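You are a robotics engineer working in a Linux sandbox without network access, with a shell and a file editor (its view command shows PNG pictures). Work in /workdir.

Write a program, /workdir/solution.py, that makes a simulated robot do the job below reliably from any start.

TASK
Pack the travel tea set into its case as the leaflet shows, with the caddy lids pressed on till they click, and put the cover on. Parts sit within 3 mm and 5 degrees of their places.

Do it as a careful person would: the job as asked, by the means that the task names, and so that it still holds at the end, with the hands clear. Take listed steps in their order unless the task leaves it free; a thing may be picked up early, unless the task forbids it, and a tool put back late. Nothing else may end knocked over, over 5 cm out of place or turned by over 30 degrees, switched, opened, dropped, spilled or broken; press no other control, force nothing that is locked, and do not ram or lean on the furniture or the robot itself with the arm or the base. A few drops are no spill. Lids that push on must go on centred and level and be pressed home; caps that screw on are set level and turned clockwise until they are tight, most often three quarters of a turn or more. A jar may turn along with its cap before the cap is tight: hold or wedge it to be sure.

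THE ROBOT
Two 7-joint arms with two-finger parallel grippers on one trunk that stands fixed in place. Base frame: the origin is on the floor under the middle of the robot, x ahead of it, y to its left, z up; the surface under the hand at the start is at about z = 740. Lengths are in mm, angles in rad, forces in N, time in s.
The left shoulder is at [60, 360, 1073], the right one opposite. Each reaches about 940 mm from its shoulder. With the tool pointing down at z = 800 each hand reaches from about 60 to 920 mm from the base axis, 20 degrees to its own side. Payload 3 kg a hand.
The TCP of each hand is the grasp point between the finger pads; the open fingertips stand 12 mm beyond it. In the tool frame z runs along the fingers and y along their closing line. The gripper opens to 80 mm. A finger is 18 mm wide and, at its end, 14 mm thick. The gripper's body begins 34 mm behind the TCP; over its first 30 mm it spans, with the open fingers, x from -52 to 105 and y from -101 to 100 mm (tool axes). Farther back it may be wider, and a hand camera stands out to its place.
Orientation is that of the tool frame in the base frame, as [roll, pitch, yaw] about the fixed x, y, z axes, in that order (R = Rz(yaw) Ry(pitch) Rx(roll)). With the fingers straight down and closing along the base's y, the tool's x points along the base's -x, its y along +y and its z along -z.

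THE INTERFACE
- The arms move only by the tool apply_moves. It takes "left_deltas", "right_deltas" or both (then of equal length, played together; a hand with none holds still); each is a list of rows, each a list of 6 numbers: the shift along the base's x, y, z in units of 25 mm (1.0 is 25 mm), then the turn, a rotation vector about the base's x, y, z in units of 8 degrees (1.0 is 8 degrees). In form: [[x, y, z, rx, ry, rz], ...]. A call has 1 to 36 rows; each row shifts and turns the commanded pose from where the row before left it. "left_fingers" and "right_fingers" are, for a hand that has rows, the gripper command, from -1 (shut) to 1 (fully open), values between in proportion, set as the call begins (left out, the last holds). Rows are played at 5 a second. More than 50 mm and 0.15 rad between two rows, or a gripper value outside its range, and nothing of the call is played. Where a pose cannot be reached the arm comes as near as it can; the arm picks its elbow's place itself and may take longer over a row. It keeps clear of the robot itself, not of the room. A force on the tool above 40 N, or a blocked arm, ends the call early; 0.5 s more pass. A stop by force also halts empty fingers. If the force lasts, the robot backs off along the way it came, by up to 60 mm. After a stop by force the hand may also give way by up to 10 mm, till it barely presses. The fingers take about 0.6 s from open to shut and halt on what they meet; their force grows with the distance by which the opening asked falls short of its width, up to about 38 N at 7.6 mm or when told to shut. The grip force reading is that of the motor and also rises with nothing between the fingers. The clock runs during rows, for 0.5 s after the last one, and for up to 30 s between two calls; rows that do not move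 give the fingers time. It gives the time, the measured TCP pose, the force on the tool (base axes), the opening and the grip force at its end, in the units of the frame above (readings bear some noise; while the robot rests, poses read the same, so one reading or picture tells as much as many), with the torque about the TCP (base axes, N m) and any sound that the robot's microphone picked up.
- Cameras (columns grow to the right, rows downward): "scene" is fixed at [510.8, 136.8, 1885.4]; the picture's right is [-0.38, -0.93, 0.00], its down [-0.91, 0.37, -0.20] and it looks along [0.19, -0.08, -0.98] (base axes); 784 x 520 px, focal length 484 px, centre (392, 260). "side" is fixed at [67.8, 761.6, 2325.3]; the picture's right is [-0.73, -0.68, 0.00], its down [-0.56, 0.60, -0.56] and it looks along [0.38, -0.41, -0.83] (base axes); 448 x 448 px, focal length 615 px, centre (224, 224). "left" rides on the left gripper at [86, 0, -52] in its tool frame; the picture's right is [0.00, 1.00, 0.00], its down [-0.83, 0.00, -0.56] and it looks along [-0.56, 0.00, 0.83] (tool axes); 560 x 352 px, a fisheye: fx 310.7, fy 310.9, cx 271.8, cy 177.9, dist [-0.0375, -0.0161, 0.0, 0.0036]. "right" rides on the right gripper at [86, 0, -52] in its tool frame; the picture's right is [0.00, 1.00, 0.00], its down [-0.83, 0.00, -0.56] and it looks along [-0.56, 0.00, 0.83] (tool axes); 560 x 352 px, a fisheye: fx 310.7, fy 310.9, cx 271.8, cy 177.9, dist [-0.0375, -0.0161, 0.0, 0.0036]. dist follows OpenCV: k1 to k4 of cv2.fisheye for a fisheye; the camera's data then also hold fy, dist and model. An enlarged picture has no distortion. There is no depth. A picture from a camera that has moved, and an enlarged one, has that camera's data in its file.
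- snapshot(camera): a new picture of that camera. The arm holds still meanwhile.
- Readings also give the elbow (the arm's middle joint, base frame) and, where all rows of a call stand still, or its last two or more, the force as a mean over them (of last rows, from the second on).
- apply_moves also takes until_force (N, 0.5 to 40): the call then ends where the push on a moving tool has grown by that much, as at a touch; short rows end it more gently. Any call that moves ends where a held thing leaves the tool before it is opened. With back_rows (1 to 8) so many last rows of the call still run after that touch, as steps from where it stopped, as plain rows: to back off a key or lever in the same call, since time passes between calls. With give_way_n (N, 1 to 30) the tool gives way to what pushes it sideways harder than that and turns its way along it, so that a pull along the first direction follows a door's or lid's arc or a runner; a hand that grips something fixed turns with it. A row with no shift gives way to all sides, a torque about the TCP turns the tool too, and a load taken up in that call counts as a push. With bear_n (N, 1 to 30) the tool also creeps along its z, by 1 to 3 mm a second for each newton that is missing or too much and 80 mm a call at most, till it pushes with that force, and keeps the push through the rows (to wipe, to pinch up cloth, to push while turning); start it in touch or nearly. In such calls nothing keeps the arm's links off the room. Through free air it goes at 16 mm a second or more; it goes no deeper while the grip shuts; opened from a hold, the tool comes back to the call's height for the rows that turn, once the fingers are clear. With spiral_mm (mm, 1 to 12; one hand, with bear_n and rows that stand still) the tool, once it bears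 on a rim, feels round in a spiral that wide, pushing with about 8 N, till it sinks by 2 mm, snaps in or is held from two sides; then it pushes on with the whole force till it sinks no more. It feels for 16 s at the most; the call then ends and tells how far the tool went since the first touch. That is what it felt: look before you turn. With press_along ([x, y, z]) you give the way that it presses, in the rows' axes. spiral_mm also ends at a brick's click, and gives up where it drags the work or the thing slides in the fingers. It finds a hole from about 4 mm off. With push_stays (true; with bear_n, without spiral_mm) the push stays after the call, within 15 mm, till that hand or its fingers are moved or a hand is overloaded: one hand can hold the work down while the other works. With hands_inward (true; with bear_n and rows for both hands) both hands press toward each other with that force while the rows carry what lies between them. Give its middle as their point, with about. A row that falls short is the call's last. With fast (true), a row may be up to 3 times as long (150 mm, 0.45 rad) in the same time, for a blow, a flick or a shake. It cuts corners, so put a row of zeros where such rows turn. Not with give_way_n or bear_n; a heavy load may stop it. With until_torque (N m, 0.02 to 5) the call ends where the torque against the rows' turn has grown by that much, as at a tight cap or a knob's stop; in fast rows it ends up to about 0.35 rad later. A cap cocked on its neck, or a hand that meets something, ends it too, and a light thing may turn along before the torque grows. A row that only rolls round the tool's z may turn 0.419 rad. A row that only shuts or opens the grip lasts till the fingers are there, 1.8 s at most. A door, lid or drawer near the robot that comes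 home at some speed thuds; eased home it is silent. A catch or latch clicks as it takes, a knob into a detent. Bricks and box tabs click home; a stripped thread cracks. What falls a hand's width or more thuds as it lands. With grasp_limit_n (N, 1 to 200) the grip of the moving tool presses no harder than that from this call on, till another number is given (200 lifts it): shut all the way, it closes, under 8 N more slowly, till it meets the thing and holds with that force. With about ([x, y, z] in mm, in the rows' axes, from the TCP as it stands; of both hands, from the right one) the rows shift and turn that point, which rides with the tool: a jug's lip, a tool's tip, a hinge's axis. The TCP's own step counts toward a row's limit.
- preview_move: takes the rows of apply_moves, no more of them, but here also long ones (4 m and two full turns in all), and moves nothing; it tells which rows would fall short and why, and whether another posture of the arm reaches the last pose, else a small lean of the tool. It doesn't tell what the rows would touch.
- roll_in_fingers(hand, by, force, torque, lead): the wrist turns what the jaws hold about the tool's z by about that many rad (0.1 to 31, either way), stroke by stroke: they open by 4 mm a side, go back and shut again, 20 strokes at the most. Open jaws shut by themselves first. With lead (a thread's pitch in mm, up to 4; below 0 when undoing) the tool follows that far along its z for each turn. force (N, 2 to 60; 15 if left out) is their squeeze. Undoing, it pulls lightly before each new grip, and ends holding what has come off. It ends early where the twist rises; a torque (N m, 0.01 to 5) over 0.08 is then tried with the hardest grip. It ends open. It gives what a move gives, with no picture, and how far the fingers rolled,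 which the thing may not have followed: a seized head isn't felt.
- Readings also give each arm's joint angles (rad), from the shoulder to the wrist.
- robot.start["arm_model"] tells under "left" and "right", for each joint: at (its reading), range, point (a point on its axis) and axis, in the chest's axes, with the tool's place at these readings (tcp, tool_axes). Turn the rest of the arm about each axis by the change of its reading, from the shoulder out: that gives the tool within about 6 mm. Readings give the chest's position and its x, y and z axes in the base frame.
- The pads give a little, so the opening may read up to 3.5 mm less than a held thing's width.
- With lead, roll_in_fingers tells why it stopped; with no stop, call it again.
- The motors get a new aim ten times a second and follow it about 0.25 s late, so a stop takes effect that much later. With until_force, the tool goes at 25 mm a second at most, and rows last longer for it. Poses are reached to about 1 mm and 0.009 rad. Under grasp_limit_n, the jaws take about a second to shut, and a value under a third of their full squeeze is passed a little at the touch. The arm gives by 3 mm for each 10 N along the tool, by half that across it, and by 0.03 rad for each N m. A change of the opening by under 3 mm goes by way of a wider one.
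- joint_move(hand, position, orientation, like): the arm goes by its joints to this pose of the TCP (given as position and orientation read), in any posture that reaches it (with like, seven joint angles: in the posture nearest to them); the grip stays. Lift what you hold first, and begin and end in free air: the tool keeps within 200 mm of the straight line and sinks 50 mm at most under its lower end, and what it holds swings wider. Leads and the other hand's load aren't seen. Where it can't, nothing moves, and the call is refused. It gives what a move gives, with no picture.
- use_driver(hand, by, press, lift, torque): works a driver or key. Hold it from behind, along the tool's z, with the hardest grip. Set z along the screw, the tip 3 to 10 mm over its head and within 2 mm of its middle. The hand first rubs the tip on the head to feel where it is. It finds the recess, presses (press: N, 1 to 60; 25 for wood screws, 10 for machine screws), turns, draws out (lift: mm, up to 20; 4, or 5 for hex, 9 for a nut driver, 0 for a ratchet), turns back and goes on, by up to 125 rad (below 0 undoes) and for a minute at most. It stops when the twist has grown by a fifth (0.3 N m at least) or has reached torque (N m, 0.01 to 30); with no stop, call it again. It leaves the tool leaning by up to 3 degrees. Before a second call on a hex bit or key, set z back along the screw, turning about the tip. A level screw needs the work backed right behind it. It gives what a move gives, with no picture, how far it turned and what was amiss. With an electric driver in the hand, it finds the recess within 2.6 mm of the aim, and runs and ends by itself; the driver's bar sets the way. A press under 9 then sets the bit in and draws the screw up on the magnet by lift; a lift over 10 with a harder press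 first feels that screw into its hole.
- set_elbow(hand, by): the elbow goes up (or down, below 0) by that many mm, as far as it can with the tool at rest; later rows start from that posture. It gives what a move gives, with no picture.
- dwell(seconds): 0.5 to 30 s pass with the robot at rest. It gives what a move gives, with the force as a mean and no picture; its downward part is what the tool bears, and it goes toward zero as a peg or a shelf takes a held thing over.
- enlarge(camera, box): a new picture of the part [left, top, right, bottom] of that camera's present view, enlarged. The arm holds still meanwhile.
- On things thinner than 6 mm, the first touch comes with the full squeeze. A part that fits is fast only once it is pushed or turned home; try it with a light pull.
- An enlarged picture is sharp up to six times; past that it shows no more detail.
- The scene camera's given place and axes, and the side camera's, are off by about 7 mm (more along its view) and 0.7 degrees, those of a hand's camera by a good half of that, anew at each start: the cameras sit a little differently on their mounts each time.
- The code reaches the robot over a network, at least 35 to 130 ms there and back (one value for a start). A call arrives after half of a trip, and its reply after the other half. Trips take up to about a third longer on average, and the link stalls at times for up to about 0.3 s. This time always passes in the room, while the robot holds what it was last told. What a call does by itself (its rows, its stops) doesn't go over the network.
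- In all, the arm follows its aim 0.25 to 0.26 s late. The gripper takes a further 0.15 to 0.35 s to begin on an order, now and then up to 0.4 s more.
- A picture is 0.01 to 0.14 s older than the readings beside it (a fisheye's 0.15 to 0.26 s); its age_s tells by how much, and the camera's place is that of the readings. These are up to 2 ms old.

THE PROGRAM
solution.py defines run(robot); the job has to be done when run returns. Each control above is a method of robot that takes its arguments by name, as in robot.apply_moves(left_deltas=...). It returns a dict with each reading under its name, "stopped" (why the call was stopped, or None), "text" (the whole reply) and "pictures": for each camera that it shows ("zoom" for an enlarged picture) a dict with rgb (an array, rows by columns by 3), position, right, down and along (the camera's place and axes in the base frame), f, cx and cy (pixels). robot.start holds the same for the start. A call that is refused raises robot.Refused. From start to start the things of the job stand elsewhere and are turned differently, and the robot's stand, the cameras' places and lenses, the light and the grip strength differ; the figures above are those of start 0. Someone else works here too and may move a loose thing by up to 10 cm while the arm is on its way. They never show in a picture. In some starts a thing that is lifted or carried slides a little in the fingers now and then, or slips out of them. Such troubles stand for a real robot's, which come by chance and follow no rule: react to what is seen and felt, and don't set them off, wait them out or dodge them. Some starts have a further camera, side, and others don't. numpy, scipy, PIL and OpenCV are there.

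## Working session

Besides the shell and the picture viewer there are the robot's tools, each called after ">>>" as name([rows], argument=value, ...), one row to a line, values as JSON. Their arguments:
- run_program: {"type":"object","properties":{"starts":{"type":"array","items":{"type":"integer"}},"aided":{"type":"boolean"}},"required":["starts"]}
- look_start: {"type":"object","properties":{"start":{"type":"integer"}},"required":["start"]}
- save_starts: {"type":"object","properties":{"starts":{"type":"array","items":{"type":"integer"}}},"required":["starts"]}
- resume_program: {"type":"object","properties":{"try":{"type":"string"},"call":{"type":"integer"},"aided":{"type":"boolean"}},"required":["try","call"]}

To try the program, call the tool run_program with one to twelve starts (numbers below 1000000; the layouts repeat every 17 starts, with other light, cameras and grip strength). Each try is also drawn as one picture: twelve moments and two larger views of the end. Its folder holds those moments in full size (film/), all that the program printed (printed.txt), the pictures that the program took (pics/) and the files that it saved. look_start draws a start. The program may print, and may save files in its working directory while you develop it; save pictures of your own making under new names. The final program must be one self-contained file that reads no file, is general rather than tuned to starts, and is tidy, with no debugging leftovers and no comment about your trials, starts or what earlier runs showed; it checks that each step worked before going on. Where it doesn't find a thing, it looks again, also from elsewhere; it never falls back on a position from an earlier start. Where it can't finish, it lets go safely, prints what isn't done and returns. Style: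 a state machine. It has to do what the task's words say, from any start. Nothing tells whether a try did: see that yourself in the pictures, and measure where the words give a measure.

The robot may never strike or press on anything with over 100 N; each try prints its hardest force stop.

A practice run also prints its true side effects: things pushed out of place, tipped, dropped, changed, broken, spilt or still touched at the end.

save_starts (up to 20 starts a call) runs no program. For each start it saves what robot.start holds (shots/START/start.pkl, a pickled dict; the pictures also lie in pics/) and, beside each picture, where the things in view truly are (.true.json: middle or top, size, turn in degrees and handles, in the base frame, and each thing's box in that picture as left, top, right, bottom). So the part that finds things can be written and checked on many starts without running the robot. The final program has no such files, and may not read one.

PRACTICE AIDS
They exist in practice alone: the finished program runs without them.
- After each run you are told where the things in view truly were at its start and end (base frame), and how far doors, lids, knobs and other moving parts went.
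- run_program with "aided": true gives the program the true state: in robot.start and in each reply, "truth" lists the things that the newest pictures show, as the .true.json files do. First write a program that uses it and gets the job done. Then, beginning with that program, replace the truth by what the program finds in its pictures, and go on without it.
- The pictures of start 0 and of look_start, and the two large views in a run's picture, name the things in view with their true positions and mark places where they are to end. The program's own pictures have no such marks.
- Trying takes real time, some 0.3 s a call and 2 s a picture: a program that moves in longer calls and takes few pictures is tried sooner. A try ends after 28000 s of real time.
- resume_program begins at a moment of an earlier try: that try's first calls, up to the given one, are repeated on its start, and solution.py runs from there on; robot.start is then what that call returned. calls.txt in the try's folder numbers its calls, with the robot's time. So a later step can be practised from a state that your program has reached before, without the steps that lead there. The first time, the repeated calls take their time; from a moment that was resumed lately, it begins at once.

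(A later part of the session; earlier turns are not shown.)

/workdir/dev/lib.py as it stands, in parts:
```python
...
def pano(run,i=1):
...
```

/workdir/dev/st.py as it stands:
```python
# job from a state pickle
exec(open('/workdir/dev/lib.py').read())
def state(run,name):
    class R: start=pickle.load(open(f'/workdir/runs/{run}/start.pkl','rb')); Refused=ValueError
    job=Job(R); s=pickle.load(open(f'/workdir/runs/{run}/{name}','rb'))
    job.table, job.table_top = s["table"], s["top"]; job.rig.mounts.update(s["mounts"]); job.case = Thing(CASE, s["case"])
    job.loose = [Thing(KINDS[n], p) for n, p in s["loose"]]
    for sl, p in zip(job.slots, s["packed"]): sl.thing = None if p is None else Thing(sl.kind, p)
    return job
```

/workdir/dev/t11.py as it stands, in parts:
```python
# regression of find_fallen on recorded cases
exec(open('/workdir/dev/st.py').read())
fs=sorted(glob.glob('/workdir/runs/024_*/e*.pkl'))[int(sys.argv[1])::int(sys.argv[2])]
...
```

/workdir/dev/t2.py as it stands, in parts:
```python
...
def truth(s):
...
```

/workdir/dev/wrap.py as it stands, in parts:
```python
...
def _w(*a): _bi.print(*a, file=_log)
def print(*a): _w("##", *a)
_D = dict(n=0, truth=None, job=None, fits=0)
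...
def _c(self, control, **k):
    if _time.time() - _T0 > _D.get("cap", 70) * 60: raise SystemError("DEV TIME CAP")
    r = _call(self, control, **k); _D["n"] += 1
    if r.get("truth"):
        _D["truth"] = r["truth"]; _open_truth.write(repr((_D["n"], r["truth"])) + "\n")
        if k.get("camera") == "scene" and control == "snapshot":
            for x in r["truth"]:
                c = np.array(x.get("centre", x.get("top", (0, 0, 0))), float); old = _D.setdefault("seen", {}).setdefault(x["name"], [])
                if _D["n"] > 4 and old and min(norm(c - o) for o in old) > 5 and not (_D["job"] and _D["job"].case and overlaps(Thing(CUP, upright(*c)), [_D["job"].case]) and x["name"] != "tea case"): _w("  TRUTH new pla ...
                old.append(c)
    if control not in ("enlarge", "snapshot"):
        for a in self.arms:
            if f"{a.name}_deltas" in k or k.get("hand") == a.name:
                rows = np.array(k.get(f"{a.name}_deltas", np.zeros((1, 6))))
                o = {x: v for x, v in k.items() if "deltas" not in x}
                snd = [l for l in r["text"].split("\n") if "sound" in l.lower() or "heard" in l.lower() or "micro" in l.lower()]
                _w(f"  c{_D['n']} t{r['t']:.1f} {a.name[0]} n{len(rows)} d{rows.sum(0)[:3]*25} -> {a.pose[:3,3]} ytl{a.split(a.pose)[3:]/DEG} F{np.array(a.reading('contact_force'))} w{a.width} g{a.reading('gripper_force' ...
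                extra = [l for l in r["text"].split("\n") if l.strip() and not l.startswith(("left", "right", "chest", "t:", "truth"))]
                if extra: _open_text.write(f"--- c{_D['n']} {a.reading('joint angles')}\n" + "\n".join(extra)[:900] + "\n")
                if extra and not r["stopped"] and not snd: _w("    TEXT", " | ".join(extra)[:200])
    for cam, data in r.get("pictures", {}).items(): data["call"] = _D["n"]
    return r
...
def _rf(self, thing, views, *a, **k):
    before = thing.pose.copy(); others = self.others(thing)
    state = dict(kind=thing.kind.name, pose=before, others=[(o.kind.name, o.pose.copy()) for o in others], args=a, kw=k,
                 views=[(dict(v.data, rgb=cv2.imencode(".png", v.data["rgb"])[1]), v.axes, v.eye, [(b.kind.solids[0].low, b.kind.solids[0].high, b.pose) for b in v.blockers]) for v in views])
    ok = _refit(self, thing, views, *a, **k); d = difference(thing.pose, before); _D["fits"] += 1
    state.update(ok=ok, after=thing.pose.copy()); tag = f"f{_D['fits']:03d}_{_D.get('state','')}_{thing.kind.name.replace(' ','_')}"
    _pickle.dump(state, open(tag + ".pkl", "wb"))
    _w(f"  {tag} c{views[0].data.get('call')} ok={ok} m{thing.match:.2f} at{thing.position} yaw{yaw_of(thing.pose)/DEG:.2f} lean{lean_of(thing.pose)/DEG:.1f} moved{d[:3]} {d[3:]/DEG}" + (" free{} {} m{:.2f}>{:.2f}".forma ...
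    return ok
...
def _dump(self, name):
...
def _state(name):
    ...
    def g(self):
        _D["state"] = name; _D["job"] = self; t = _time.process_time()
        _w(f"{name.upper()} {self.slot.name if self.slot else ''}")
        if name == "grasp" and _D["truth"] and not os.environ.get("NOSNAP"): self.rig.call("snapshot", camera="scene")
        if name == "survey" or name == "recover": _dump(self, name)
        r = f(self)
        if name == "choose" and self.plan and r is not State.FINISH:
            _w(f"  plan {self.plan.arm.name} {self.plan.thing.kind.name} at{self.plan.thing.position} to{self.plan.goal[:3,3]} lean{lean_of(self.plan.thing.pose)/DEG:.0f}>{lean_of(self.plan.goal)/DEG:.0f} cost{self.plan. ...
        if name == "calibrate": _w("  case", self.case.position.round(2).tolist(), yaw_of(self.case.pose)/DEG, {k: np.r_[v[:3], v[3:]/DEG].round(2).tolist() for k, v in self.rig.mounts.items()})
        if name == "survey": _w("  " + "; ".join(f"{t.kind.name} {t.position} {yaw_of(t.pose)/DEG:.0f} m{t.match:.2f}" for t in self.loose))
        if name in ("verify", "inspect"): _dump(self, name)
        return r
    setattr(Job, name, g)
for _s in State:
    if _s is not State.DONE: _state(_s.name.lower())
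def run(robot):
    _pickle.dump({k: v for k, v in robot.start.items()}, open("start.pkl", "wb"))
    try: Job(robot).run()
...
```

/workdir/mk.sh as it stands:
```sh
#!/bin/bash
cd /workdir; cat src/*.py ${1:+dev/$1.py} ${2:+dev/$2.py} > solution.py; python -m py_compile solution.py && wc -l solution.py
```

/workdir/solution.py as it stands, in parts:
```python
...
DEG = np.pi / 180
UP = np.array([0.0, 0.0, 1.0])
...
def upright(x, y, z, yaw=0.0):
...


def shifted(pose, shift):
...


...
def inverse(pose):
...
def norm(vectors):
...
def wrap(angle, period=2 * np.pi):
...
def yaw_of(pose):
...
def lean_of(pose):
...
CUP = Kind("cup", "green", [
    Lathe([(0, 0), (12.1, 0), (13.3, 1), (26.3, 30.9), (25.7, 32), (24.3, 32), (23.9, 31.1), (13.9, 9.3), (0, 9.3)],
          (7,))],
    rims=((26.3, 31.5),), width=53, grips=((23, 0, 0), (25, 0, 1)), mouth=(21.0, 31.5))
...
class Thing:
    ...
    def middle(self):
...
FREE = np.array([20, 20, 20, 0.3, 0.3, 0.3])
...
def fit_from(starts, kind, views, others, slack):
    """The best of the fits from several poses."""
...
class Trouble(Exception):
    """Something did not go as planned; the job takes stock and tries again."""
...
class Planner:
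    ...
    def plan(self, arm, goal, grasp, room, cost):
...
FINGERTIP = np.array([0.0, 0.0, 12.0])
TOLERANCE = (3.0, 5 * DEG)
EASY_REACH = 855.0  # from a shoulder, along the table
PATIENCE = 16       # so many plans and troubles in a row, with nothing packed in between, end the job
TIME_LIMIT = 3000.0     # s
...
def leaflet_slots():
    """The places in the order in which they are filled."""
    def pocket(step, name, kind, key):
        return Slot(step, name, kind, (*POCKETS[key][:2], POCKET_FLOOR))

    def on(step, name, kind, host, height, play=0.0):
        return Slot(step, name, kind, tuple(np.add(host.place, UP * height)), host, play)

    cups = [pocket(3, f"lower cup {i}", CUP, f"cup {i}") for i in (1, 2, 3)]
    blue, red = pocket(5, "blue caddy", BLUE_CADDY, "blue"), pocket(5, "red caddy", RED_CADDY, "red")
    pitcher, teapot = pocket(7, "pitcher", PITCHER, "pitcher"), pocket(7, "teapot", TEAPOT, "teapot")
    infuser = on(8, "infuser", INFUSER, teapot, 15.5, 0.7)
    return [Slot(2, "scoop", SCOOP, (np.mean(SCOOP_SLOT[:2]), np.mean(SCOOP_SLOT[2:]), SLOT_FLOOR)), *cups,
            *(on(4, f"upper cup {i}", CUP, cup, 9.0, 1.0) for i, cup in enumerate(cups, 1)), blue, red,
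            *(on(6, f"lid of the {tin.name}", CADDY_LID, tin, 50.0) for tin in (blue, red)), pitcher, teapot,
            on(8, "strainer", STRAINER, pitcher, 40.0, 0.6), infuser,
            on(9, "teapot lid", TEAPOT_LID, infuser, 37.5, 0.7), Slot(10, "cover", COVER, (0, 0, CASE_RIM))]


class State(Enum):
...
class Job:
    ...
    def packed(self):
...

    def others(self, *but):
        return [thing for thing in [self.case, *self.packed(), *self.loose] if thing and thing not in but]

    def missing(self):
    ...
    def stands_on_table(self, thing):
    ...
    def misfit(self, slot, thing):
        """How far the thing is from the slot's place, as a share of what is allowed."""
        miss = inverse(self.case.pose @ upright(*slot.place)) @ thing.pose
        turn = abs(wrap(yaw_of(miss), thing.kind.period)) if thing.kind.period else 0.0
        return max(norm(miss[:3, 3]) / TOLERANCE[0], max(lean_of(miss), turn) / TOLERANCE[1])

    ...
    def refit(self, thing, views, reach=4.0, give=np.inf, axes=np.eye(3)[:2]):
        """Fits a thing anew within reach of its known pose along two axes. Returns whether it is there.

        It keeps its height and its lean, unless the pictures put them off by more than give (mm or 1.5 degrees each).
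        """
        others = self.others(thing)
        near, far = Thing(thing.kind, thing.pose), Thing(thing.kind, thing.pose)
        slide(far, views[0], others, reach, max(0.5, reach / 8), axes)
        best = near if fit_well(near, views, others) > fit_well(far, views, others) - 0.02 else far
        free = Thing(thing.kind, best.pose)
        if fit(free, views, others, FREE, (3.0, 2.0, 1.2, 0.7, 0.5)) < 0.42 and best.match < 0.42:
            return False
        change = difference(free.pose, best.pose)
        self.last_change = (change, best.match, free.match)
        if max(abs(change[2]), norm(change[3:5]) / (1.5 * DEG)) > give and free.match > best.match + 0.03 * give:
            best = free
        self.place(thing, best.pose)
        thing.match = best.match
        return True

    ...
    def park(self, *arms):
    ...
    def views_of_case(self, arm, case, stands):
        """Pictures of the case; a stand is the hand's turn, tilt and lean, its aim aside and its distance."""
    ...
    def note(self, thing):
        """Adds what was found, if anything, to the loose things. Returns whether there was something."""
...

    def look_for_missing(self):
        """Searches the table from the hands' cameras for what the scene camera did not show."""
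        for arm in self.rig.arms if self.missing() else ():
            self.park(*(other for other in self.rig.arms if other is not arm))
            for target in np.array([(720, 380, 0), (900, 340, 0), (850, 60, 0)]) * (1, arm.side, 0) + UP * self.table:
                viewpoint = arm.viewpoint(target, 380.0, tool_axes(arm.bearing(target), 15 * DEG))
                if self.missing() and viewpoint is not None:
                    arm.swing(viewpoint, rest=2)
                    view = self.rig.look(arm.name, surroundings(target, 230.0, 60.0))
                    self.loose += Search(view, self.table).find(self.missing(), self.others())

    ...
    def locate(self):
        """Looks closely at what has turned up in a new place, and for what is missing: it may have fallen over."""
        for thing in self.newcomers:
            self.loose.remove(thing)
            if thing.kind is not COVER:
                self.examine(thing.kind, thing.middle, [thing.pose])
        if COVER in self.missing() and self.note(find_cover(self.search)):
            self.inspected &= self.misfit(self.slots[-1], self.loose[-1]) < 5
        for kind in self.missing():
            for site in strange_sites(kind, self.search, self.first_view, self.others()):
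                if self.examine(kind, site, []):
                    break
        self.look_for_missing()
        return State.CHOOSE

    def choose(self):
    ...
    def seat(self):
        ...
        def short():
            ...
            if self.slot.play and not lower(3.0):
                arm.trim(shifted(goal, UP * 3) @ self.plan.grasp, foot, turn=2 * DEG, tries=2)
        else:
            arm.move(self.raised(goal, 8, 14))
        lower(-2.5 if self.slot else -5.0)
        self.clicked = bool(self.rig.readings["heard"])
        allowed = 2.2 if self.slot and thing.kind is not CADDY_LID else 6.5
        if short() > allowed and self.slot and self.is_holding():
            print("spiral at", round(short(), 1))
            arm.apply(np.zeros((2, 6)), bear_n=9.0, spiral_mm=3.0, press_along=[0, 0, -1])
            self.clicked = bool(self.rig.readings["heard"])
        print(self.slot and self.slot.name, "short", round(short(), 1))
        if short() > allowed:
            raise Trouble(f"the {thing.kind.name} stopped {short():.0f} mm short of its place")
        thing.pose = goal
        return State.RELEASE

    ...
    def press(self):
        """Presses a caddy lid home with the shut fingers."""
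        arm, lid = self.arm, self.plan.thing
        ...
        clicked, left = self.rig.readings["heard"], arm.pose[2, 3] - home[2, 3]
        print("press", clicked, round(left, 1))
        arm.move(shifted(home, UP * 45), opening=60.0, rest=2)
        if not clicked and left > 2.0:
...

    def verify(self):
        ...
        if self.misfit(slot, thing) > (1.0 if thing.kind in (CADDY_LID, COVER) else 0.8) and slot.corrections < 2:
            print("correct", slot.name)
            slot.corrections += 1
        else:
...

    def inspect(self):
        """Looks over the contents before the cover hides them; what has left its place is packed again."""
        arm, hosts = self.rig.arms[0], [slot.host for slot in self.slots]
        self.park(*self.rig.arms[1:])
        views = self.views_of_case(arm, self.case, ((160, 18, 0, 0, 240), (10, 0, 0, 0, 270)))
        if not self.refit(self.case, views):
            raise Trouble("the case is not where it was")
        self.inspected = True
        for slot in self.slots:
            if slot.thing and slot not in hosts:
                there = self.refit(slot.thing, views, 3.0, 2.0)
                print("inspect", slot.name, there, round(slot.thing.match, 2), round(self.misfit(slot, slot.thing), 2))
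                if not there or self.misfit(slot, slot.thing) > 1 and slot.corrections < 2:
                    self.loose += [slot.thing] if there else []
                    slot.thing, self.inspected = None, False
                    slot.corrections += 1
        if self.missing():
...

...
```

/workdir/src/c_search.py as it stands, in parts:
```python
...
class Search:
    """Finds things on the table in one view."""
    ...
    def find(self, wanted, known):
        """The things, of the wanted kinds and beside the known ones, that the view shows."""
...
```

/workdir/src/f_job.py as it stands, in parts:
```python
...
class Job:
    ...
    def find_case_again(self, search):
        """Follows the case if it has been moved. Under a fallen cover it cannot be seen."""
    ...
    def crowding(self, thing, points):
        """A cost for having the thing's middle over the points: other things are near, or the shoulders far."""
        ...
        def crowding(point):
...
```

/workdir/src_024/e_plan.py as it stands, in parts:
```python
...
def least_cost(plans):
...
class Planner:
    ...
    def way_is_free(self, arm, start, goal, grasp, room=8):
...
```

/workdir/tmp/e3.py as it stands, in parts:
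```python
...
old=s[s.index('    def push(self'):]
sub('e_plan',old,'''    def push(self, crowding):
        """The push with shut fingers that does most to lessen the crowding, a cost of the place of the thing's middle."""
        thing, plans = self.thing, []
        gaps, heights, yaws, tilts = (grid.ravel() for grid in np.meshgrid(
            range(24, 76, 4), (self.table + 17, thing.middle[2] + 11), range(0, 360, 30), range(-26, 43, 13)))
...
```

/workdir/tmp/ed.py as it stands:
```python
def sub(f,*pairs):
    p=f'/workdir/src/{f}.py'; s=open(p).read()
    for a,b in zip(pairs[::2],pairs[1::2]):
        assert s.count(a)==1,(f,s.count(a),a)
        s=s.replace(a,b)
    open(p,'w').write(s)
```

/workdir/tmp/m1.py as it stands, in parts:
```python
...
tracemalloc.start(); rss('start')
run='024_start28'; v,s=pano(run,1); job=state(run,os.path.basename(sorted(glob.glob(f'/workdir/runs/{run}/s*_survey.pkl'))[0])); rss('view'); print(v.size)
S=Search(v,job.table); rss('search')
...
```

```bash
cd /workdir && for r in 014_start3 017_start17 017_start24 018_start25 020_start8 022_start18; do echo == $r; grep -E -B3 -A1 "TRUTH new place tea case|case is not where" runs/$r/log.txt | cut -c1-200 | head -12; done; for r in runs/018*; do echo $r $(tail -1 $r/log.txt | cut -c1-80) $(grep -oE "t[0-9]+\.[0-9] " $r/log.txt | tail -1); done; cat runs/018_start25/printed.txt | head -20
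```

```text
== 014_start3
  c45 t118.7 r n12 d[201.7 207.8   4.7] -> [ 613.3 -222.1 1035.8] ytl[ 44.8 -15.    0.2] F[-0.2  0.5  0.2] w80.0 g0.0 {'right_fingers': 1.0}  
  f002_carry_cover c46 ok=True m0.61 at[763.  -68.9 792.6] yaw83.85 lean0.7 moved[-4.4 -4.1  2.9] [0.5 0.3 0.1] free[-1.5 -0.2  2.8] [0.5 0.3 0.1] m0.56>0.61
  f003_carry_case c46 ok=False m0.00 at[767.8 -65.1 740.4] yaw-96.37 lean0.0 moved[0. 0. 0.] [0. 0. 0.]
## carry: the case is not where it was
RECOVER cover
--
  c47 t121.3 l n4 d[ 3.9  4.6 -2.3] -> [769.5 -60.  900. ] ytl[-96.3  -0.5  30.2] F[ 1.3 -0.4 -4.3] w11.7 g28.0   
  f004_carry_cover c48 ok=True m0.56 at[763.4 -66.5 792. ] yaw84.13 lean0.6 moved[-3.1 -1.3  1.3] [-0.2  0.4  0.3] free[-1.7 -1.4  1.3] [-0.2  0.4 -0.1] m0.46>0.56
  f005_carry_case c48 ok=False m0.00 at[767.8 -65.1 740.4] yaw-96.37 lean0.0 moved[0. 0. 0.] [0. 0. 0.]
## carry: the case is not where it was
RECOVER cover
== 017_start17
RECOVER 
CALIBRATE 
  c28 t78.8 r n34 d[-375.5 -375.3  111.5] -> [ 410.7 -430.  1032.1] ytl[0.1 0.  0.4] F[0.1 0.1 1. ] w80.2 g0.1 {'right_fingers': 1.0}  
  TRUTH new place tea case [863. -67. 758.]
## calibrate: the left camera's views of the case do not agree
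== 017_start24
RECOVER 
CALIBRATE 
  c28 t79.4 r n34 d[-362.2 -371.3  112. ] -> [ 410.6 -430.4 1033.3] ytl[-0.2 -0.4  0.1] F[ 0.   0.5 -0.3] w80.1 g0.0 {'right_fingers': 1.0}  
  TRUTH new place tea case [860. -71. 758.]
## calibrate: the left camera's views of the case do not agree
== 018_start25
  c16 t45.3 l n5 d[ 0.  0. 60.] -> [627.3  53.4 842.3] ytl[-28.2  -0.5   0.2] F[ 0.  -0.2 -0.7] w0.0 g25.6   
CALIBRATE 
  c17 t48.9 l n15 d[-217.2  376.7  190.9] -> [ 410.   430.1 1032.7] ytl[-0.   0.3 -0.1] F[ 0.4  0.7 -0.5] w79.8 g0.0 {'left_fingers': 1.0}  
  TRUTH new place tea case [786. -63. 758.]
  c19 t56.6 l n20 d[ 287.  -493.4  -88.9] -> [699.1 -63.8 944.2] ytl[11.1 -7.9  0.1] F[0.8 0.  0.5] w79.8 g0.1 {'left_fingers': 1.0}  
== 020_start8
  c16 t45.3 l n5 d[ 0.  0. 60.] -> [630.4  55.2 839.3] ytl[-28.2   0.    0.3] F[-0.2 -0.9 -0.2] w0.1 g31.4   
CALIBRATE 
  c17 t48.9 l n15 d[-220.4  374.8  193.7] -> [ 410.5  430.  1032.9] ytl[ 0.2 -0.2 -0.4] F[-0.9  0.  -0.2] w80.2 g0.2 {'left_fingers': 1.0}  
  TRUTH new place tea case [768. -72. 758.]
  c19 t56.2 l n20 d[ 271.2 -497.9  -89.1] -> [680.4 -67.2 944.6] ytl[10.  -7.8  0.2] F[-0.2  0.1 -0.5] w80.2 g0.0 {'left_fingers': 1.0}  
== 022_start18
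  c456 t1605.4 r n16 d[  31.7 -227.2   48.6] -> [662.2 -54.8 822.8] ytl[29.5 -0.3  0.3] F[0.6 0.  0.3] w52.6 g19.1   
  f004_carry_cup c457 ok=True m0.80 at[659.5 -52.3 788.7] yaw-52.71 lean0.4 moved[-2.2  2.3  0. ] [ 0. -0. -0.] free[0.5 0.  0.1] [ 0.2 -1.2 -0. ] m0.80>0.86
  f005_carry_case c457 ok=False m0.44 at[728.6 -61.8 740.3] yaw-128.02 lean0.0 moved[0. 0. 0.] [0. 0. 0.]
## carry: the case is not where it was
RECOVER lower cup 3
--
  c458 t1607.7 r n4 d[ 4.  -1.5  0.6] -> [666.7 -56.2 823.5] ytl[29.  -0.1 -0.2] F[ 0.   0.7 -0.8] w52.6 g18.3   
  f006_carry_cup c459 ok=True m0.82 at[663.9 -53.8 789.4] yaw-53.23 lean0.1 moved[-0.1  0.2  0. ] [ 0. -0.  0.] free[ 0.7  0.3 -0.2] [ 0.5 -1.2  0. ] m0.82>0.87
  f007_carry_case c459 ok=False m0.44 at[728.6 -61.8 740.3] yaw-128.02 lean0.0 moved[0. 0. 0.] [0. 0. 0.]
## carry: the case is not where it was
RECOVER lower cup 3
--
runs/018_start17 CHOOSE t650.0
runs/018_start18 ## The tea set is packed and the cover is on. t719.8
runs/018_start19 ## Not done: scoop, lower cup 1, lower cup 2, lower cup 3, upper cup 1, upper cu t352.4
runs/018_start22 ## Not done: teapot, strainer, infuser, teapot lid, cover t632.2
runs/018_start24 ## Not done: teapot, strainer, infuser, teapot lid, cover t1031.4
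runs/018_start25 ## Not done: teapot, strainer, infuser, teapot lid, cover t941.6
runs/018_start28 ## Not done: teapot, strainer, infuser, teapot lid, cover t693.0
runs/018_start29 ## Not done: teapot, strainer, infuser, teapot lid, cover t834.8
runs/018_start30 ## The tea set is packed and the cover is on. t712.6
runs/018_start31 ## Not done: teapot, strainer, infuser, teapot lid, cover t634.0
runs/018_start32 ## Not done: teapot, strainer, infuser, teapot lid, cover t801.1
runs/018_start33 ## Not done: teapot, strainer, infuser, teapot lid, cover t943.9
```

```bash
cd /workdir && for r in 018_start25 020_start8 017_start17; do echo == $r; head -24 runs/$r/log.txt | cut -c1-210; python - <<EOF
import ast
for l in list(open('runs/$r/truth.txt'))[:14]:
    n,t=ast.literal_eval(l); print(n,[(x.get('centre'),x.get('turn')) for x in t if x['name']=='tea case'],end='; ')
EOF
done
```

```text
== 018_start25
CALIBRATE 
  c1 t2.7 l n10 d[-182.7  251.9   34.9] -> [ 409.8  429.3 1032.9] ytl[-0.  -0.1 -0.1] F[ 0.3  0.3 -0.1] w80.2 g0.1 {'left_fingers': 1.0}  
  c2 t4.4 r n5 d[ -34.5 -111.8   43.6] -> [ 409.6 -430.1 1033.5] ytl[ 0.  -0.   0.1] F[ 0.   0.2 -0.2] w79.9 g0.1 {'right_fingers': 1.0}  
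  c4 t11.0 l n19 d[ 213.6 -485.5  -89.4] -> [623.  -55.  943.7] ytl[ 8.9 -8.1 -0. ] F[-0.1  0.4  0.3] w80.2 g0.0 {'left_fingers': 1.0}  
  c6 t15.4 l n17 d[21.6 28.2 -8.9] -> [645.1 -26.7 935. ] ytl[-41.8  -0.1 -22.1] F[ 0.1 -0.1  0.4] w80.2 g0.0 {'left_fingers': 1.0}  
  c8 t18.6 l n11 d[49.5 56.6 -0.2] -> [694.5  29.6 935.4] ytl[-41.2   0.   22. ] F[-0.2  0.2  0.2] w80.2 g0.1 {'left_fingers': 1.0}  
  c10 t22.9 l n18 d[22.2  0.3 -1.2] -> [716.9  29.9 933. ] ytl[-121.2   -0.1   14.1] F[ 0.  -0.1  1.5] w80.2 g0.1 {'left_fingers': 1.0}  
  c12 t27.8 l n20 d[  0.7 -71.6 -12.2] -> [716.5 -42.2 921.5] ytl[-191.6   18.4   -0. ] F[-0.5 -1.  -0.8] w80.2 g0.1 {'left_fingers': 1.0}  
  c14 t39.4 l n36 d[ -87.9   97.1 -123.7] -> [630.1  56.1 798.1] ytl[-28.2  -0.2  -0.2] F[ 0.1  0.9 -0.1] w0.0 g25.8 {'left_fingers': -1.0}  
  c15 t43.6 l n18 d[ -1.5  -1.2 -16.3] -> [627.7  53.9 782. ] ytl[-28.2  -0.2  -0.2] F[ 0.2 -0.3 -0.8] w0.0 g25.4 {'until_force': 4.0}  
## calibrate: the cork is not where it was seen
RECOVER 
  c16 t45.3 l n5 d[ 0.  0. 60.] -> [627.3  53.4 842.3] ytl[-28.2  -0.5   0.2] F[ 0.  -0.2 -0.7] w0.0 g25.6   
CALIBRATE 
  c17 t48.9 l n15 d[-217.2  376.7  190.9] -> [ 410.   430.1 1032.7] ytl[-0.   0.3 -0.1] F[ 0.4  0.7 -0.5] w79.8 g0.0 {'left_fingers': 1.0}  
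  TRUTH new place tea case [786. -63. 758.]
  c19 t56.6 l n20 d[ 287.  -493.4  -88.9] -> [699.1 -63.8 944.2] ytl[11.1 -7.9  0.1] F[0.8 0.  0.5] w79.8 g0.1 {'left_fingers': 1.0}  
  c21 t60.6 l n16 d[16.9 30.8 -9.4] -> [714.6 -32.5 934.7] ytl[-38.9  -0.1 -21.8] F[-0.2 -0.6  0.4] w79.8 g0.2 {'left_fingers': 1.0}  
  c23 t63.6 l n11 d[49.  58.3  0.1] -> [764.1  26.3 934.5] ytl[-38.9  -0.1  21.9] F[-0.3  0.2 -0.9] w79.8 g0.0 {'left_fingers': 1.0}  
  c25 t68.0 l n18 d[21.6  0.5 -0.3] -> [785.3  26.5 933.6] ytl[-119.2    0.2   13.9] F[ 0.3 -0.2  0. ] w79.8 g0.0 {'left_fingers': 1.0}  
  c27 t72.8 l n20 d[  4.2 -71.3 -12.8] -> [789.2 -45.8 921.7] ytl[-188.7   17.7   -0. ] F[-0.3  0.  -0.5] w79.8 g0.1 {'left_fingers': 1.0}  
  c29 t84.2 l n36 d[ -87.    99.9 -124.8] -> [703.3  54.  796.8] ytl[-25.7   0.3   0.1] F[-0.4 -0.6  0.5] w0.0 g26.0 {'left_fingers': -1.0}  
  c30 t87.1 l n17 d[ -1.1   0.1 -15.9] -> [702.   54.1 788.5] ytl[-25.7   0.3   0.1] F[-0.6  1.3 -0.2] w0.0 g25.7 {'until_force': 4.0} STOP row 11 (left hand): the force on the tool changed by as much as w 
  c31 t94.5 l n18 d[-291.9  376.   244.7] -> [ 409.8  430.  1033. ] ytl[ 0.2 -0.4 -0.4] F[ 0.   0.2 -0.8] w79.7 g0.0 {'left_fingers': 1.0}  
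1 [([715.0, -61.0, 758.0], None)]; 2 [([715.0, -61.0, 758.0], None)]; 3 [([715.0, -61.0, 758.0], None)]; 4 [([715.0, -61.0, 758.0], None)]; 5 [([715.0, -61.0, 758.0], None)]; 6 [([715.0, -61.0, 758.0], None)]; 7 [([715.0, -61.0, 758.0], None)]; 8 [([715.0, -61.0, 758.0], None)]; 9 [([715.0, -61.0, 758.0], None)]; 10 [([715.0, -61.0, 758.0], None)]; 11 [([715.0, -61.0, 758.0], None)]; 12 [([715.0, -61.0, 758.0], None)]; 13 [([715.0, -61.0, 758.0], None)]; 14 [([786.0, -63.0, 758.0], None)]; == 020_start8
CALIBRATE 
  c1 t2.6 l n10 d[-170.2  232.2  -25.2] -> [ 408.8  430.1 1031.3] ytl[-0.1  0.  -0.1] F[ 0.7 -0.7  0.6] w80.0 g0.0 {'left_fingers': 1.0}  
  c2 t4.8 r n8 d[-129.4 -164.3  -60.4] -> [ 408.9 -429.4 1034.3] ytl[ 0.1 -0.1  0.1] F[0.2 0.9 0. ] w80.2 g0.0 {'right_fingers': 1.0}  
  c4 t12.0 l n19 d[ 218.2 -486.3  -87.9] -> [627.8 -57.8 945.2] ytl[ 8.8 -7.7  0.2] F[-0.5 -0.1  0.1] w80.0 g0.1 {'left_fingers': 1.0}  
  c6 t15.9 l n16 d[ 19.8  30.8 -10.4] -> [648.  -25.8 934.8] ytl[-41.3  -0.6 -22.3] F[-0.1  0.2  0.6] w80.0 g0.0 {'left_fingers': 1.0}  
  c8 t18.7 l n11 d[49.5 55.7 -0. ] -> [698.4  29.8 935.5] ytl[-41.3   0.4  22.2] F[-0.6 -0.6 -0.4] w80.0 g0.0 {'left_fingers': 1.0}  
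  c10 t23.0 l n18 d[21.2  0.1 -1.3] -> [718.5  30.3 934.2] ytl[-121.3   -0.3   13.8] F[-0.6  0.1  0.1] w80.0 g0.0 {'left_fingers': 1.0}  
  c12 t27.6 l n20 d[  2.1 -72.  -13.4] -> [720.5 -42.8 920. ] ytl[-191.1   17.9    0.2] F[ 0.3  0.  -0.3] w80.0 g0.1 {'left_fingers': 1.0}  
  c14 t39.5 l n36 d[ -91.5   97.9 -123.5] -> [627.9  55.9 797.4] ytl[-28.7   0.2  -0.1] F[-0.3 -0.3  0.2] w0.1 g31.3 {'left_fingers': -1.0}  
  c15 t43.7 l n18 d[  1.1  -0.8 -16.9] -> [630.1  55.  780.8] ytl[-28.2   0.    0.3] F[-0.7  0.7 -0.4] w0.1 g30.5 {'until_force': 4.0}  
## calibrate: the cork is not where it was seen
RECOVER 
  c16 t45.3 l n5 d[ 0.  0. 60.] -> [630.4  55.2 839.3] ytl[-28.2   0.    0.3] F[-0.2 -0.9 -0.2] w0.1 g31.4   
CALIBRATE 
  c17 t48.9 l n15 d[-220.4  374.8  193.7] -> [ 410.5  430.  1032.9] ytl[ 0.2 -0.2 -0.4] F[-0.9  0.  -0.2] w80.2 g0.2 {'left_fingers': 1.0}  
  TRUTH new place tea case [768. -72. 758.]
  c19 t56.2 l n20 d[ 271.2 -497.9  -89.1] -> [680.4 -67.2 944.6] ytl[10.  -7.8  0.2] F[-0.2  0.1 -0.5] w80.2 g0.0 {'left_fingers': 1.0}  
  c21 t60.1 l n16 d[20.8 29.4 -9.8] -> [702.5 -38.7 935.1] ytl[-39.7  -0.1 -22. ] F[ 0.  -1.3 -0.2] w80.2 g0.1 {'left_fingers': 1.0}  
  c23 t62.9 l n11 d[47.2 58.9 -0.3] -> [748.7  20.3 935.8] ytl[-39.8   0.3  21.8] F[-0.8  0.2 -0.3] w80.2 g0.0 {'left_fingers': 1.0}  
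  c25 t67.2 l n18 d[23.1  0.6 -1.6] -> [772.4  20.3 934. ] ytl[-120.    -0.1   14.2] F[-0.7 -0.2 -0.2] w80.2 g0.1 {'left_fingers': 1.0}  
  c27 t71.8 l n20 d[  2.1 -71.  -13.2] -> [774.1 -52.  919.8] ytl[-189.8   17.9   -0.1] F[-0.8 -0.1  0.4] w80.2 g0.0 {'left_fingers': 1.0}  
  c29 t83.6 l n36 d[ -96.1   93.3 -122.6] -> [679.1  42.1 797.3] ytl[-27.3   0.3   0.1] F[ 0.1  0.4 -0.7] w0.0 g31.3 {'left_fingers': -1.0}  
  c30 t86.9 l n18 d[ -1.1  -0.8 -16.1] -> [676.9  42.6 788.5] ytl[-27.3  -0.2  -0. ] F[-0.1  0.2  0.2] w0.0 g31.6 {'until_force': 4.0} STOP row 13 (left hand): the force on the tool changed by as much as w 
  c31 t94.0 l n18 d[-266.9  387.4  244.5] -> [ 410.   430.3 1032.3] ytl[0.1 0.2 0. ] F[ 0.4 -0.3 -0.2] w79.8 g0.1 {'left_fingers': 1.0}  
1 [([715.0, -61.0, 758.0], None)]; 2 [([715.0, -61.0, 758.0], None)]; 3 [([715.0, -61.0, 758.0], None)]; 4 [([715.0, -61.0, 758.0], None)]; 5 [([715.0, -61.0, 758.0], None)]; 6 [([715.0, -61.0, 758.0], None)]; 7 [([715.0, -61.0, 758.0], None)]; 8 [([715.0, -61.0, 758.0], None)]; 9 [([715.0, -61.0, 758.0], None)]; 10 [([715.0, -61.0, 758.0], None)]; 11 [([715.0, -61.0, 758.0], None)]; 12 [([715.0, -61.0, 758.0], None)]; 13 [([715.0, -61.0, 758.0], None)]; 14 [([768.0, -72.0, 758.0], None)]; == 017_start17
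CALIBRATE 
  c1 t2.9 l n11 d[-217.3  263.   -10.3] -> [ 410.6  429.6 1031.7] ytl[ 0.  -0.1 -0.1] F[ 0.1 -1.2  0.6] w79.9 g0.1 {'left_fingers': 1.0}  
  c2 t4.6 r n6 d[-119.5  -87.5  -36.2] -> [ 408.3 -429.5 1032.9] ytl[-0.  -0.1  0.1] F[-0.5  0.   0.9] w80.2 g0.0 {'right_fingers': 1.0}  
  c4 t11.5 l n20 d[ 283.2 -506.2  -88.2] -> [693.5 -76.2 944.6] ytl[10.  -7.8 -0.1] F[-0.1 -0.3  0.6] w79.9 g0.2 {'left_fingers': 1.0}  
  c6 t15.4 l n16 d[19.7 29.5 -9.8] -> [713.3 -46.3 934.6] ytl[-40.1  -0.1 -21.9] F[ 0.4 -0.2 -0.1] w79.9 g0.0 {'left_fingers': 1.0}  
  c8 t18.3 l n11 d[48.6 57.6  0.2] -> [762.1  11.3 935.7] ytl[-39.7  -0.3  22. ] F[-0.3 -0.7  1.3] w79.9 g0.0 {'left_fingers': 1.0}  
  c10 t22.5 l n18 d[21.8  0.6 -1.5] -> [784.1  10.7 933.1] ytl[-120.    -0.2   14. ] F[ 1.   0.1 -0.3] w79.9 g0.1 {'left_fingers': 1.0}  
  c12 t27.2 l n20 d[  2.5 -70.4 -12.3] -> [786.8 -59.2 920.6] ytl[-190.2   18.3    0. ] F[ 0.1  0.4 -0.6] w79.9 g0.0 {'left_fingers': 1.0}  
  c14 t39.4 l n36 d[   7.4  113.5 -125.9] -> [792.4  54.9 793.6] ytl[-22.6  -0.1  -0.2] F[-0.4 -0.1  0.1] w0.0 g20.3 {'left_fingers': -1.0}  
  c15 t40.1 l n1 d[0. 0. 0.] -> [792.5  55.2 793.3] ytl[-22.6  -0.1  -0.2] F[ 0.  -0.3  0.7] w0.0 g19.5 {'left_fingers': -1.0}  
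  c16 t42.6 l n14 d[  1.7  -0.9 -12.6] -> [795.   53.6 788.3] ytl[-22.6  -0.1  -0.1] F[ 0.1 -0.3  0.5] w0.0 g20.0 {'until_force': 4.0} STOP row 10 (left hand): the force on the tool changed by as much as w 
  c17 t50.2 l n20 d[-385.   376.5  244.7] -> [ 409.   430.3 1031.4] ytl[ 0.1  0.  -0. ] F[0.7 0.  0.6] w80.0 g0.1 {'left_fingers': 1.0}  
  c18 t54.4 r n18 d[286.5 402.5 -88.9] -> [695.  -27.  943.5] ytl[-17.1  -7.8   0.1] F[-0.1  0.5 -0.4] w80.2 g0.1 {'right_fingers': 1.0}  
  c20 t58.2 r n16 d[ 56.8 -95.9  -8.4] -> [ 751.  -122.7  936.7] ytl[ 32.5  -0.3 -22.1] F[ 0.1 -0.4 -0.4] w80.2 g0.0 {'right_fingers': 1.0}  
  c22 t61.0 r n11 d[-40.1  63.4  -1.6] -> [711.2 -59.  933.7] ytl[32.9  0.1 21.8] F[ 0.2 -0.4 -0.2] w80.2 g0.0 {'right_fingers': 1.0}  
  c24 t66.1 r n22 d[ 62.5 -67.3   0.8] -> [ 774.7 -127.3  935.1] ytl[112.6  -0.1 -14. ] F[ 0.2 -0.1 -0.5] w80.2 g0.0 {'right_fingers': 1.0}  
  c26 t70.7 r n20 d[ 10.6  71.7 -14. ] -> [785.5 -54.6 921.5] ytl[182.5  17.9  -0.1] F[0.2 0.  0. ] w80.2 g0.1 {'right_fingers': 1.0}  
## calibrate: the right camera's views of the case do not agree
RECOVER 
CALIBRATE 
  c28 t78.8 r n34 d[-375.5 -375.3  111.5] -> [ 410.7 -430.  1032.1] ytl[0.1 0.  0.4] F[0.1 0.1 1. ] w80.2 g0.1 {'right_fingers': 1.0}  
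  TRUTH new place tea case [863. -67. 758.]
## calibrate: the left camera's views of the case do not agree
RECOVER 
1 [([787.0, -55.0, 758.0], None)]; 2 [([787.0, -55.0, 758.0], None)]; 3 [([787.0, -55.0, 758.0], None)]; 4 [([787.0, -55.0, 758.0], None)]; 5 [([787.0, -55.0, 758.0], None)]; 6 [([787.0, -55.0, 758.0], None)]; 7 [([787.0, -55.0, 758.0], None)]; 8 [([787.0, -55.0, 758.0], None)]; 9 [([787.0, -55.0, 758.0], None)]; 10 [([787.0, -55.0, 758.0], None)]; 11 [([787.0, -55.0, 758.0], None)]; 12 [([787.0, -55.0, 758.0], None)]; 13 [([787.0, -55.0, 758.0], None)]; 14 [([850.0, -66.0, 758.0], None)]; 
```

```bash
cd /workdir/tmp && cat > e31.py <<'EOF'
from ed import sub
sub('f_job',
'''        self.last_change = (change, best.match, free.match)
''','',
'''            print("spiral at", round(short(), 1))
''','',
'''        print(self.slot and self.slot.name, "short", round(short(), 1))
''','',
'''        print("press", clicked, round(left, 1))
''','',
'''        miss = inverse(self.case.pose @ upright(*slot.place)) @ thing.pose
        print(slot.name, miss[:3, 3].round(1), round(lean_of(miss) / DEG, 1), round(yaw_of(miss) / DEG, 1), round(thing.match, 2))
''','',
'''            print("correct", slot.name)
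''','',
'''                print("inspect", slot.name, there, round(slot.thing.match, 2), round(self.misfit(slot, slot.thing), 2))
''','',
# stacks
'''    def look_for_missing(self):
''','''    def overview(self):
        """Two pictures of the case's contents, from opposite sides."""
        self.park(*self.rig.arms[1:])
        views = self.views_of_case(self.rig.arms[0], self.case, ((160, 18, 0, 0, 240), (10, 0, 0, 0, 270)))
        if not self.refit(self.case, views):
            raise Trouble("the case is not where it was")
        return views

    def look_in_stacks(self):
        """Looks for a missing cup in the packed ones: one that has dropped into another is easily taken for it."""
        cups = [slot.thing for slot in self.topmost() if slot.kind is CUP]
        views = self.overview() if cups and CUP in self.missing() else []
        for cup in cups:
            if CUP in self.missing():
                stack = [other for other in self.packed() if norm(other.position - cup.position) < 15]
                top = fit_from([cup.pose, shifted(cup.pose, UP * NESTING)], CUP, views, self.others(*stack), FREE)
                if top.match > 0.5 and top.middle[2] - cup.middle[2] > 0.6 * NESTING:
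                    self.note(top)

    def look_for_missing(self):
''',
'''    def others(self, *but):
''','''    def topmost(self):
        """The filled slots with nothing packed on them."""
        hosts = [slot.host for slot in self.slots if slot.thing]
        return [slot for slot in self.slots if slot.thing and slot not in hosts]

    def others(self, *but):
''',
'''        self.look_for_missing()
        return State.CHOOSE
''','''        self.look_in_stacks()
        self.look_for_missing()
        return State.CHOOSE
''',
'''        arm, hosts = self.rig.arms[0], [slot.host for slot in self.slots]
        self.park(*self.rig.arms[1:])
        views = self.views_of_case(arm, self.case, ((160, 18, 0, 0, 240), (10, 0, 0, 0, 270)))
        if not self.refit(self.case, views):
            raise Trouble("the case is not where it was")
        self.inspected = True
        for slot in self.slots:
            if slot.thing and slot not in hosts:
                there = self.refit(slot.thing, views, 3.0, 2.0)
                if not there or self.misfit(slot, slot.thing) > 1 and slot.corrections < 2:
                    self.loose += [slot.thing] if there else []
                    slot.thing, self.inspected = None, False
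                    slot.corrections += 1
''','''        views, self.inspected = self.overview(), True
        for slot in self.topmost():
            there = self.refit(slot.thing, views, 3.0, 2.0)
            if not there or self.misfit(slot, slot.thing) > 1 and slot.corrections < 2:
                self.loose += [slot.thing] if there else []
                slot.thing, self.inspected = None, False
                slot.corrections += 1
''',
'CUP, cup, 9.0, 1.0)','CUP, cup, NESTING, 1.0)',
'''TOLERANCE = (3.0, 5 * DEG)
''','''TOLERANCE = (3.0, 5 * DEG)
NESTING = 9.0       # a cup stands so much higher than the one that it sits in
''')
p='/workdir/dev/wrap.py'; s=open(p).read()
s=s.replace(''' + (" free{} {} m{:.2f}>{:.2f}".format(self.last_change[0][:3], self.last_change[0][3:]/DEG, *self.last_change[1:]) if ok else ""))''',')')
s=s.replace('''        if name in ("verify", "inspect"): _dump(self, name)
''','''        if name in ("verify", "inspect"): _dump(self, name)
        if name == "verify" and self.slot:
            m = inverse(self.case.pose @ upright(*self.slot.place)) @ self.plan.thing.pose
            print(self.slot.name, m[:3, 3], round(lean_of(m) / DEG, 1), round(yaw_of(m) / DEG, 1), f"m{self.plan.thing.match:.2f}", "" if self.slot.thing else "CORRECT")
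        if name == "inspect": print("inspect", self.inspected, [f"{s.name[:9]} {self.misfit(s, s.thing):.2f}" for s in self.topmost()])
        if name == "locate": _w("  LOCATED missing", [k.name for k in self.missing()], "odd", [(t.kind.name, t.position, round(lean_of(t.pose)/DEG)) for t in self.loose if not self.stands_on_table(t)])
''')
s=s.replace('''                extra = [l for l''','''                if "spiral_mm" in k: print("spiral")
                extra = [l for l''')
s=s.replace('def print(*a): _w("##", *a)','def print(*a): _w("##", *a)')
open(p,'w').write(s)
EOF
python e31.py; cd ..; ./mk.sh; awk 'length>120{print FILENAME":"FNR": "length}' src/*.py; python -m pyflakes solution.py 2>&1 | head; ls runs/024_start25 | head -70 | tr '\n' ' '
```

```text
2192 solution.py
src/c_search.py:134: 121
src/e_plan.py:232: 122
src/e_plan.py:237: 125
src/e_plan.py:249: 126
src/f_job.py:515: 125
python3.13: No module named pyflakes
calls.txt e064_cup.pkl e110_cup.pkl e152_cup.pkl e208_cup.pkl e286_cup.pkl e332_cup.pkl e377_cup.pkl f001_survey_case.pkl f002_approach_cup.pkl f003_survey_case.pkl f004_approach_cup.pkl f005_carry_cup.pkl f006_carry_case.pkl f007_verify_case.pkl f008_verify_cup.pkl f009_approach_cup.pkl f010_survey_case.pkl f011_approach_cup.pkl f012_carry_cup.pkl f013_carry_case.pkl f014_verify_case.pkl f015_verify_cup.pkl f016_approach_cup.pkl f017_survey_case.pkl f018_approach_cup.pkl f019_carry_cup.pkl f020_carry_cup.pkl f021_verify_cup.pkl f022_approach_cup.pkl f023_carry_cup.pkl f024_carry_case.pkl f025_verify_case.pkl f026_verify_cup.pkl f027_approach_cup.pkl f028_survey_case.pkl f029_approach_cup.pkl f030_survey_case.pkl f031_approach_cup.pkl f032_carry_cup.pkl f033_carry_case.pkl f034_carry_cup.pkl f035_carry_cup.pkl f036_carry_case.pkl f037_carry_cup.pkl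 f038_survey_case.pkl f039_approach_cup.pkl f040_carry_cup.pkl f041_carry_case.pkl f042_carry_cup.pkl f043_survey_case.pkl f044_approach_cup.pkl f045_carry_cup.pkl f046_carry_case.pkl f047_carry_cup.pkl f048_survey_case.pkl f049_approach_cup.pkl f050_carry_cup.pkl f051_carry_case.pkl f052_carry_cup.pkl film film.png log.txt p028.pkl p037.pkl p058.pkl p104.pkl p146.pkl p202.pkl p229.pkl 
```

```bash
cd /workdir/tmp && cat > e32.py <<'EOF'
from ed import sub
sub('c_search',
'''        table = np.array([[group.get(kind, (0,))[0] for kind in wanted] for _, group in groups]).reshape(-1, len(wanted))
        return [groups[i][1][wanted[j]][1] for i, j in zip(*linear_sum_assignment(-table)) if table[i, j] > 0]
''','''        table = np.reshape([group.get(kind, (0,))[0] for _, group in groups for kind in wanted],
                           (len(groups), len(wanted)))
        return [groups[i][1][wanted[j]][1] for i, j in zip(*linear_sum_assignment(-table)) if table[i, j] > 0]
''')
sub('e_plan',
'''        """The push with shut fingers that does most to lessen the crowding, a cost of the place of the thing's middle."""
''','''        """The push with shut fingers that does most to lessen the crowding, a cost of where the thing's middle is."""
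''',
'''            gains = {distance: crowding(thing.middle) - crowding(thing.middle + distance * way) for distance in (35, 60, 85)}
''','''            gains = {far: crowding(thing.middle) - crowding(thing.middle + far * way) for far in (35, 60, 85)}
''',
'''                for distance, gain in gains.items():
                    goal, grasp = shifted(thing.pose, distance * way), inverse(thing.pose) @ tools[best]
                    cost = costs[best] - 2 * gain
                    if gain > 0.3 and cost < least_cost(plans) and self.way_is_free(arm, thing.pose, goal, grasp, room[best]):
''','''                for far, gain in gains.items():
                    goal, grasp = shifted(thing.pose, far * way), inverse(thing.pose) @ tools[best]
                    cost = costs[best] - 2 * gain if gain > 0.3 else np.inf
                    if cost < least_cost(plans) and self.way_is_free(arm, thing.pose, goal, grasp, room[best]):
''')
sub('f_job',
'''        self.newcomers = [thing for thing in self.loose if all(norm(thing.position - old.position) > 4 for old in untouched)]
''','''        self.newcomers = [thing for thing in self.loose
                          if all(norm(thing.position - old.position) > 4 for old in untouched)]
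''')
EOF
python e32.py; cd ..; sed -i 's/_D.get("cap", 70)/_D.get("cap", 95)/' dev/wrap.py; ./mk.sh; awk 'length>120{print FILENAME":"FNR": "length}' src/*.py
cat > dev/t12.py <<'EOF'
# survey regression on recorded panoramas
exec(open('/workdir/dev/st.py').read())
for run in sys.argv[1:]:
    v,s=pano(run,1); job=state(run,os.path.basename(sorted(glob.glob(f'/workdir/runs/{run}/s*_survey.pkl'))[0]))
    t0=time.process_time(); S=Search(v,job.table); job.find_case_again(S); job.loose=S.find(job.missing(),job.others())
    print(run,len(job.loose),[k.name for k in job.missing()],'min match %.2f'%min(t.match for t in job.loose),'%.0fs'%(time.process_time()-t0),flush=True)
    print(S.find([],job.others()))
EOF
(OMP_NUM_THREADS=1 python dev/t12.py 024_start17 024_start20 024_start23 024_start25 > tmp/r0.txt 2>&1 & OMP_NUM_THREADS=1 python dev/t12.py 024_start26 024_start27 024_start28 018_start30 > tmp/r1.txt 2>&1; wait); cat tmp/r0.txt tmp/r1.txt
```

```text
2194 solution.py
024_start17 17 [] min match 0.60 18s
[]
024_start20 17 [] min match 0.55 16s
[]
024_start23 17 [] min match 0.55 17s
[]
024_start25 17 [] min match 0.58 16s
[]
024_start26 17 [] min match 0.64 16s
[]
024_start27 17 [] min match 0.61 16s
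[]
024_start28 17 [] min match 0.54 15s
[]
018_start30 17 [] min match 0.57 16s
[]
```

```bash
cd /workdir && ./mk.sh wrap && (nohup sh -c 'while true; do free -m | awk "NR==2{print \$3}"; sleep 10; done' > tmp/mem.txt 2>&1 &)
```

```text
2284 solution.py
```

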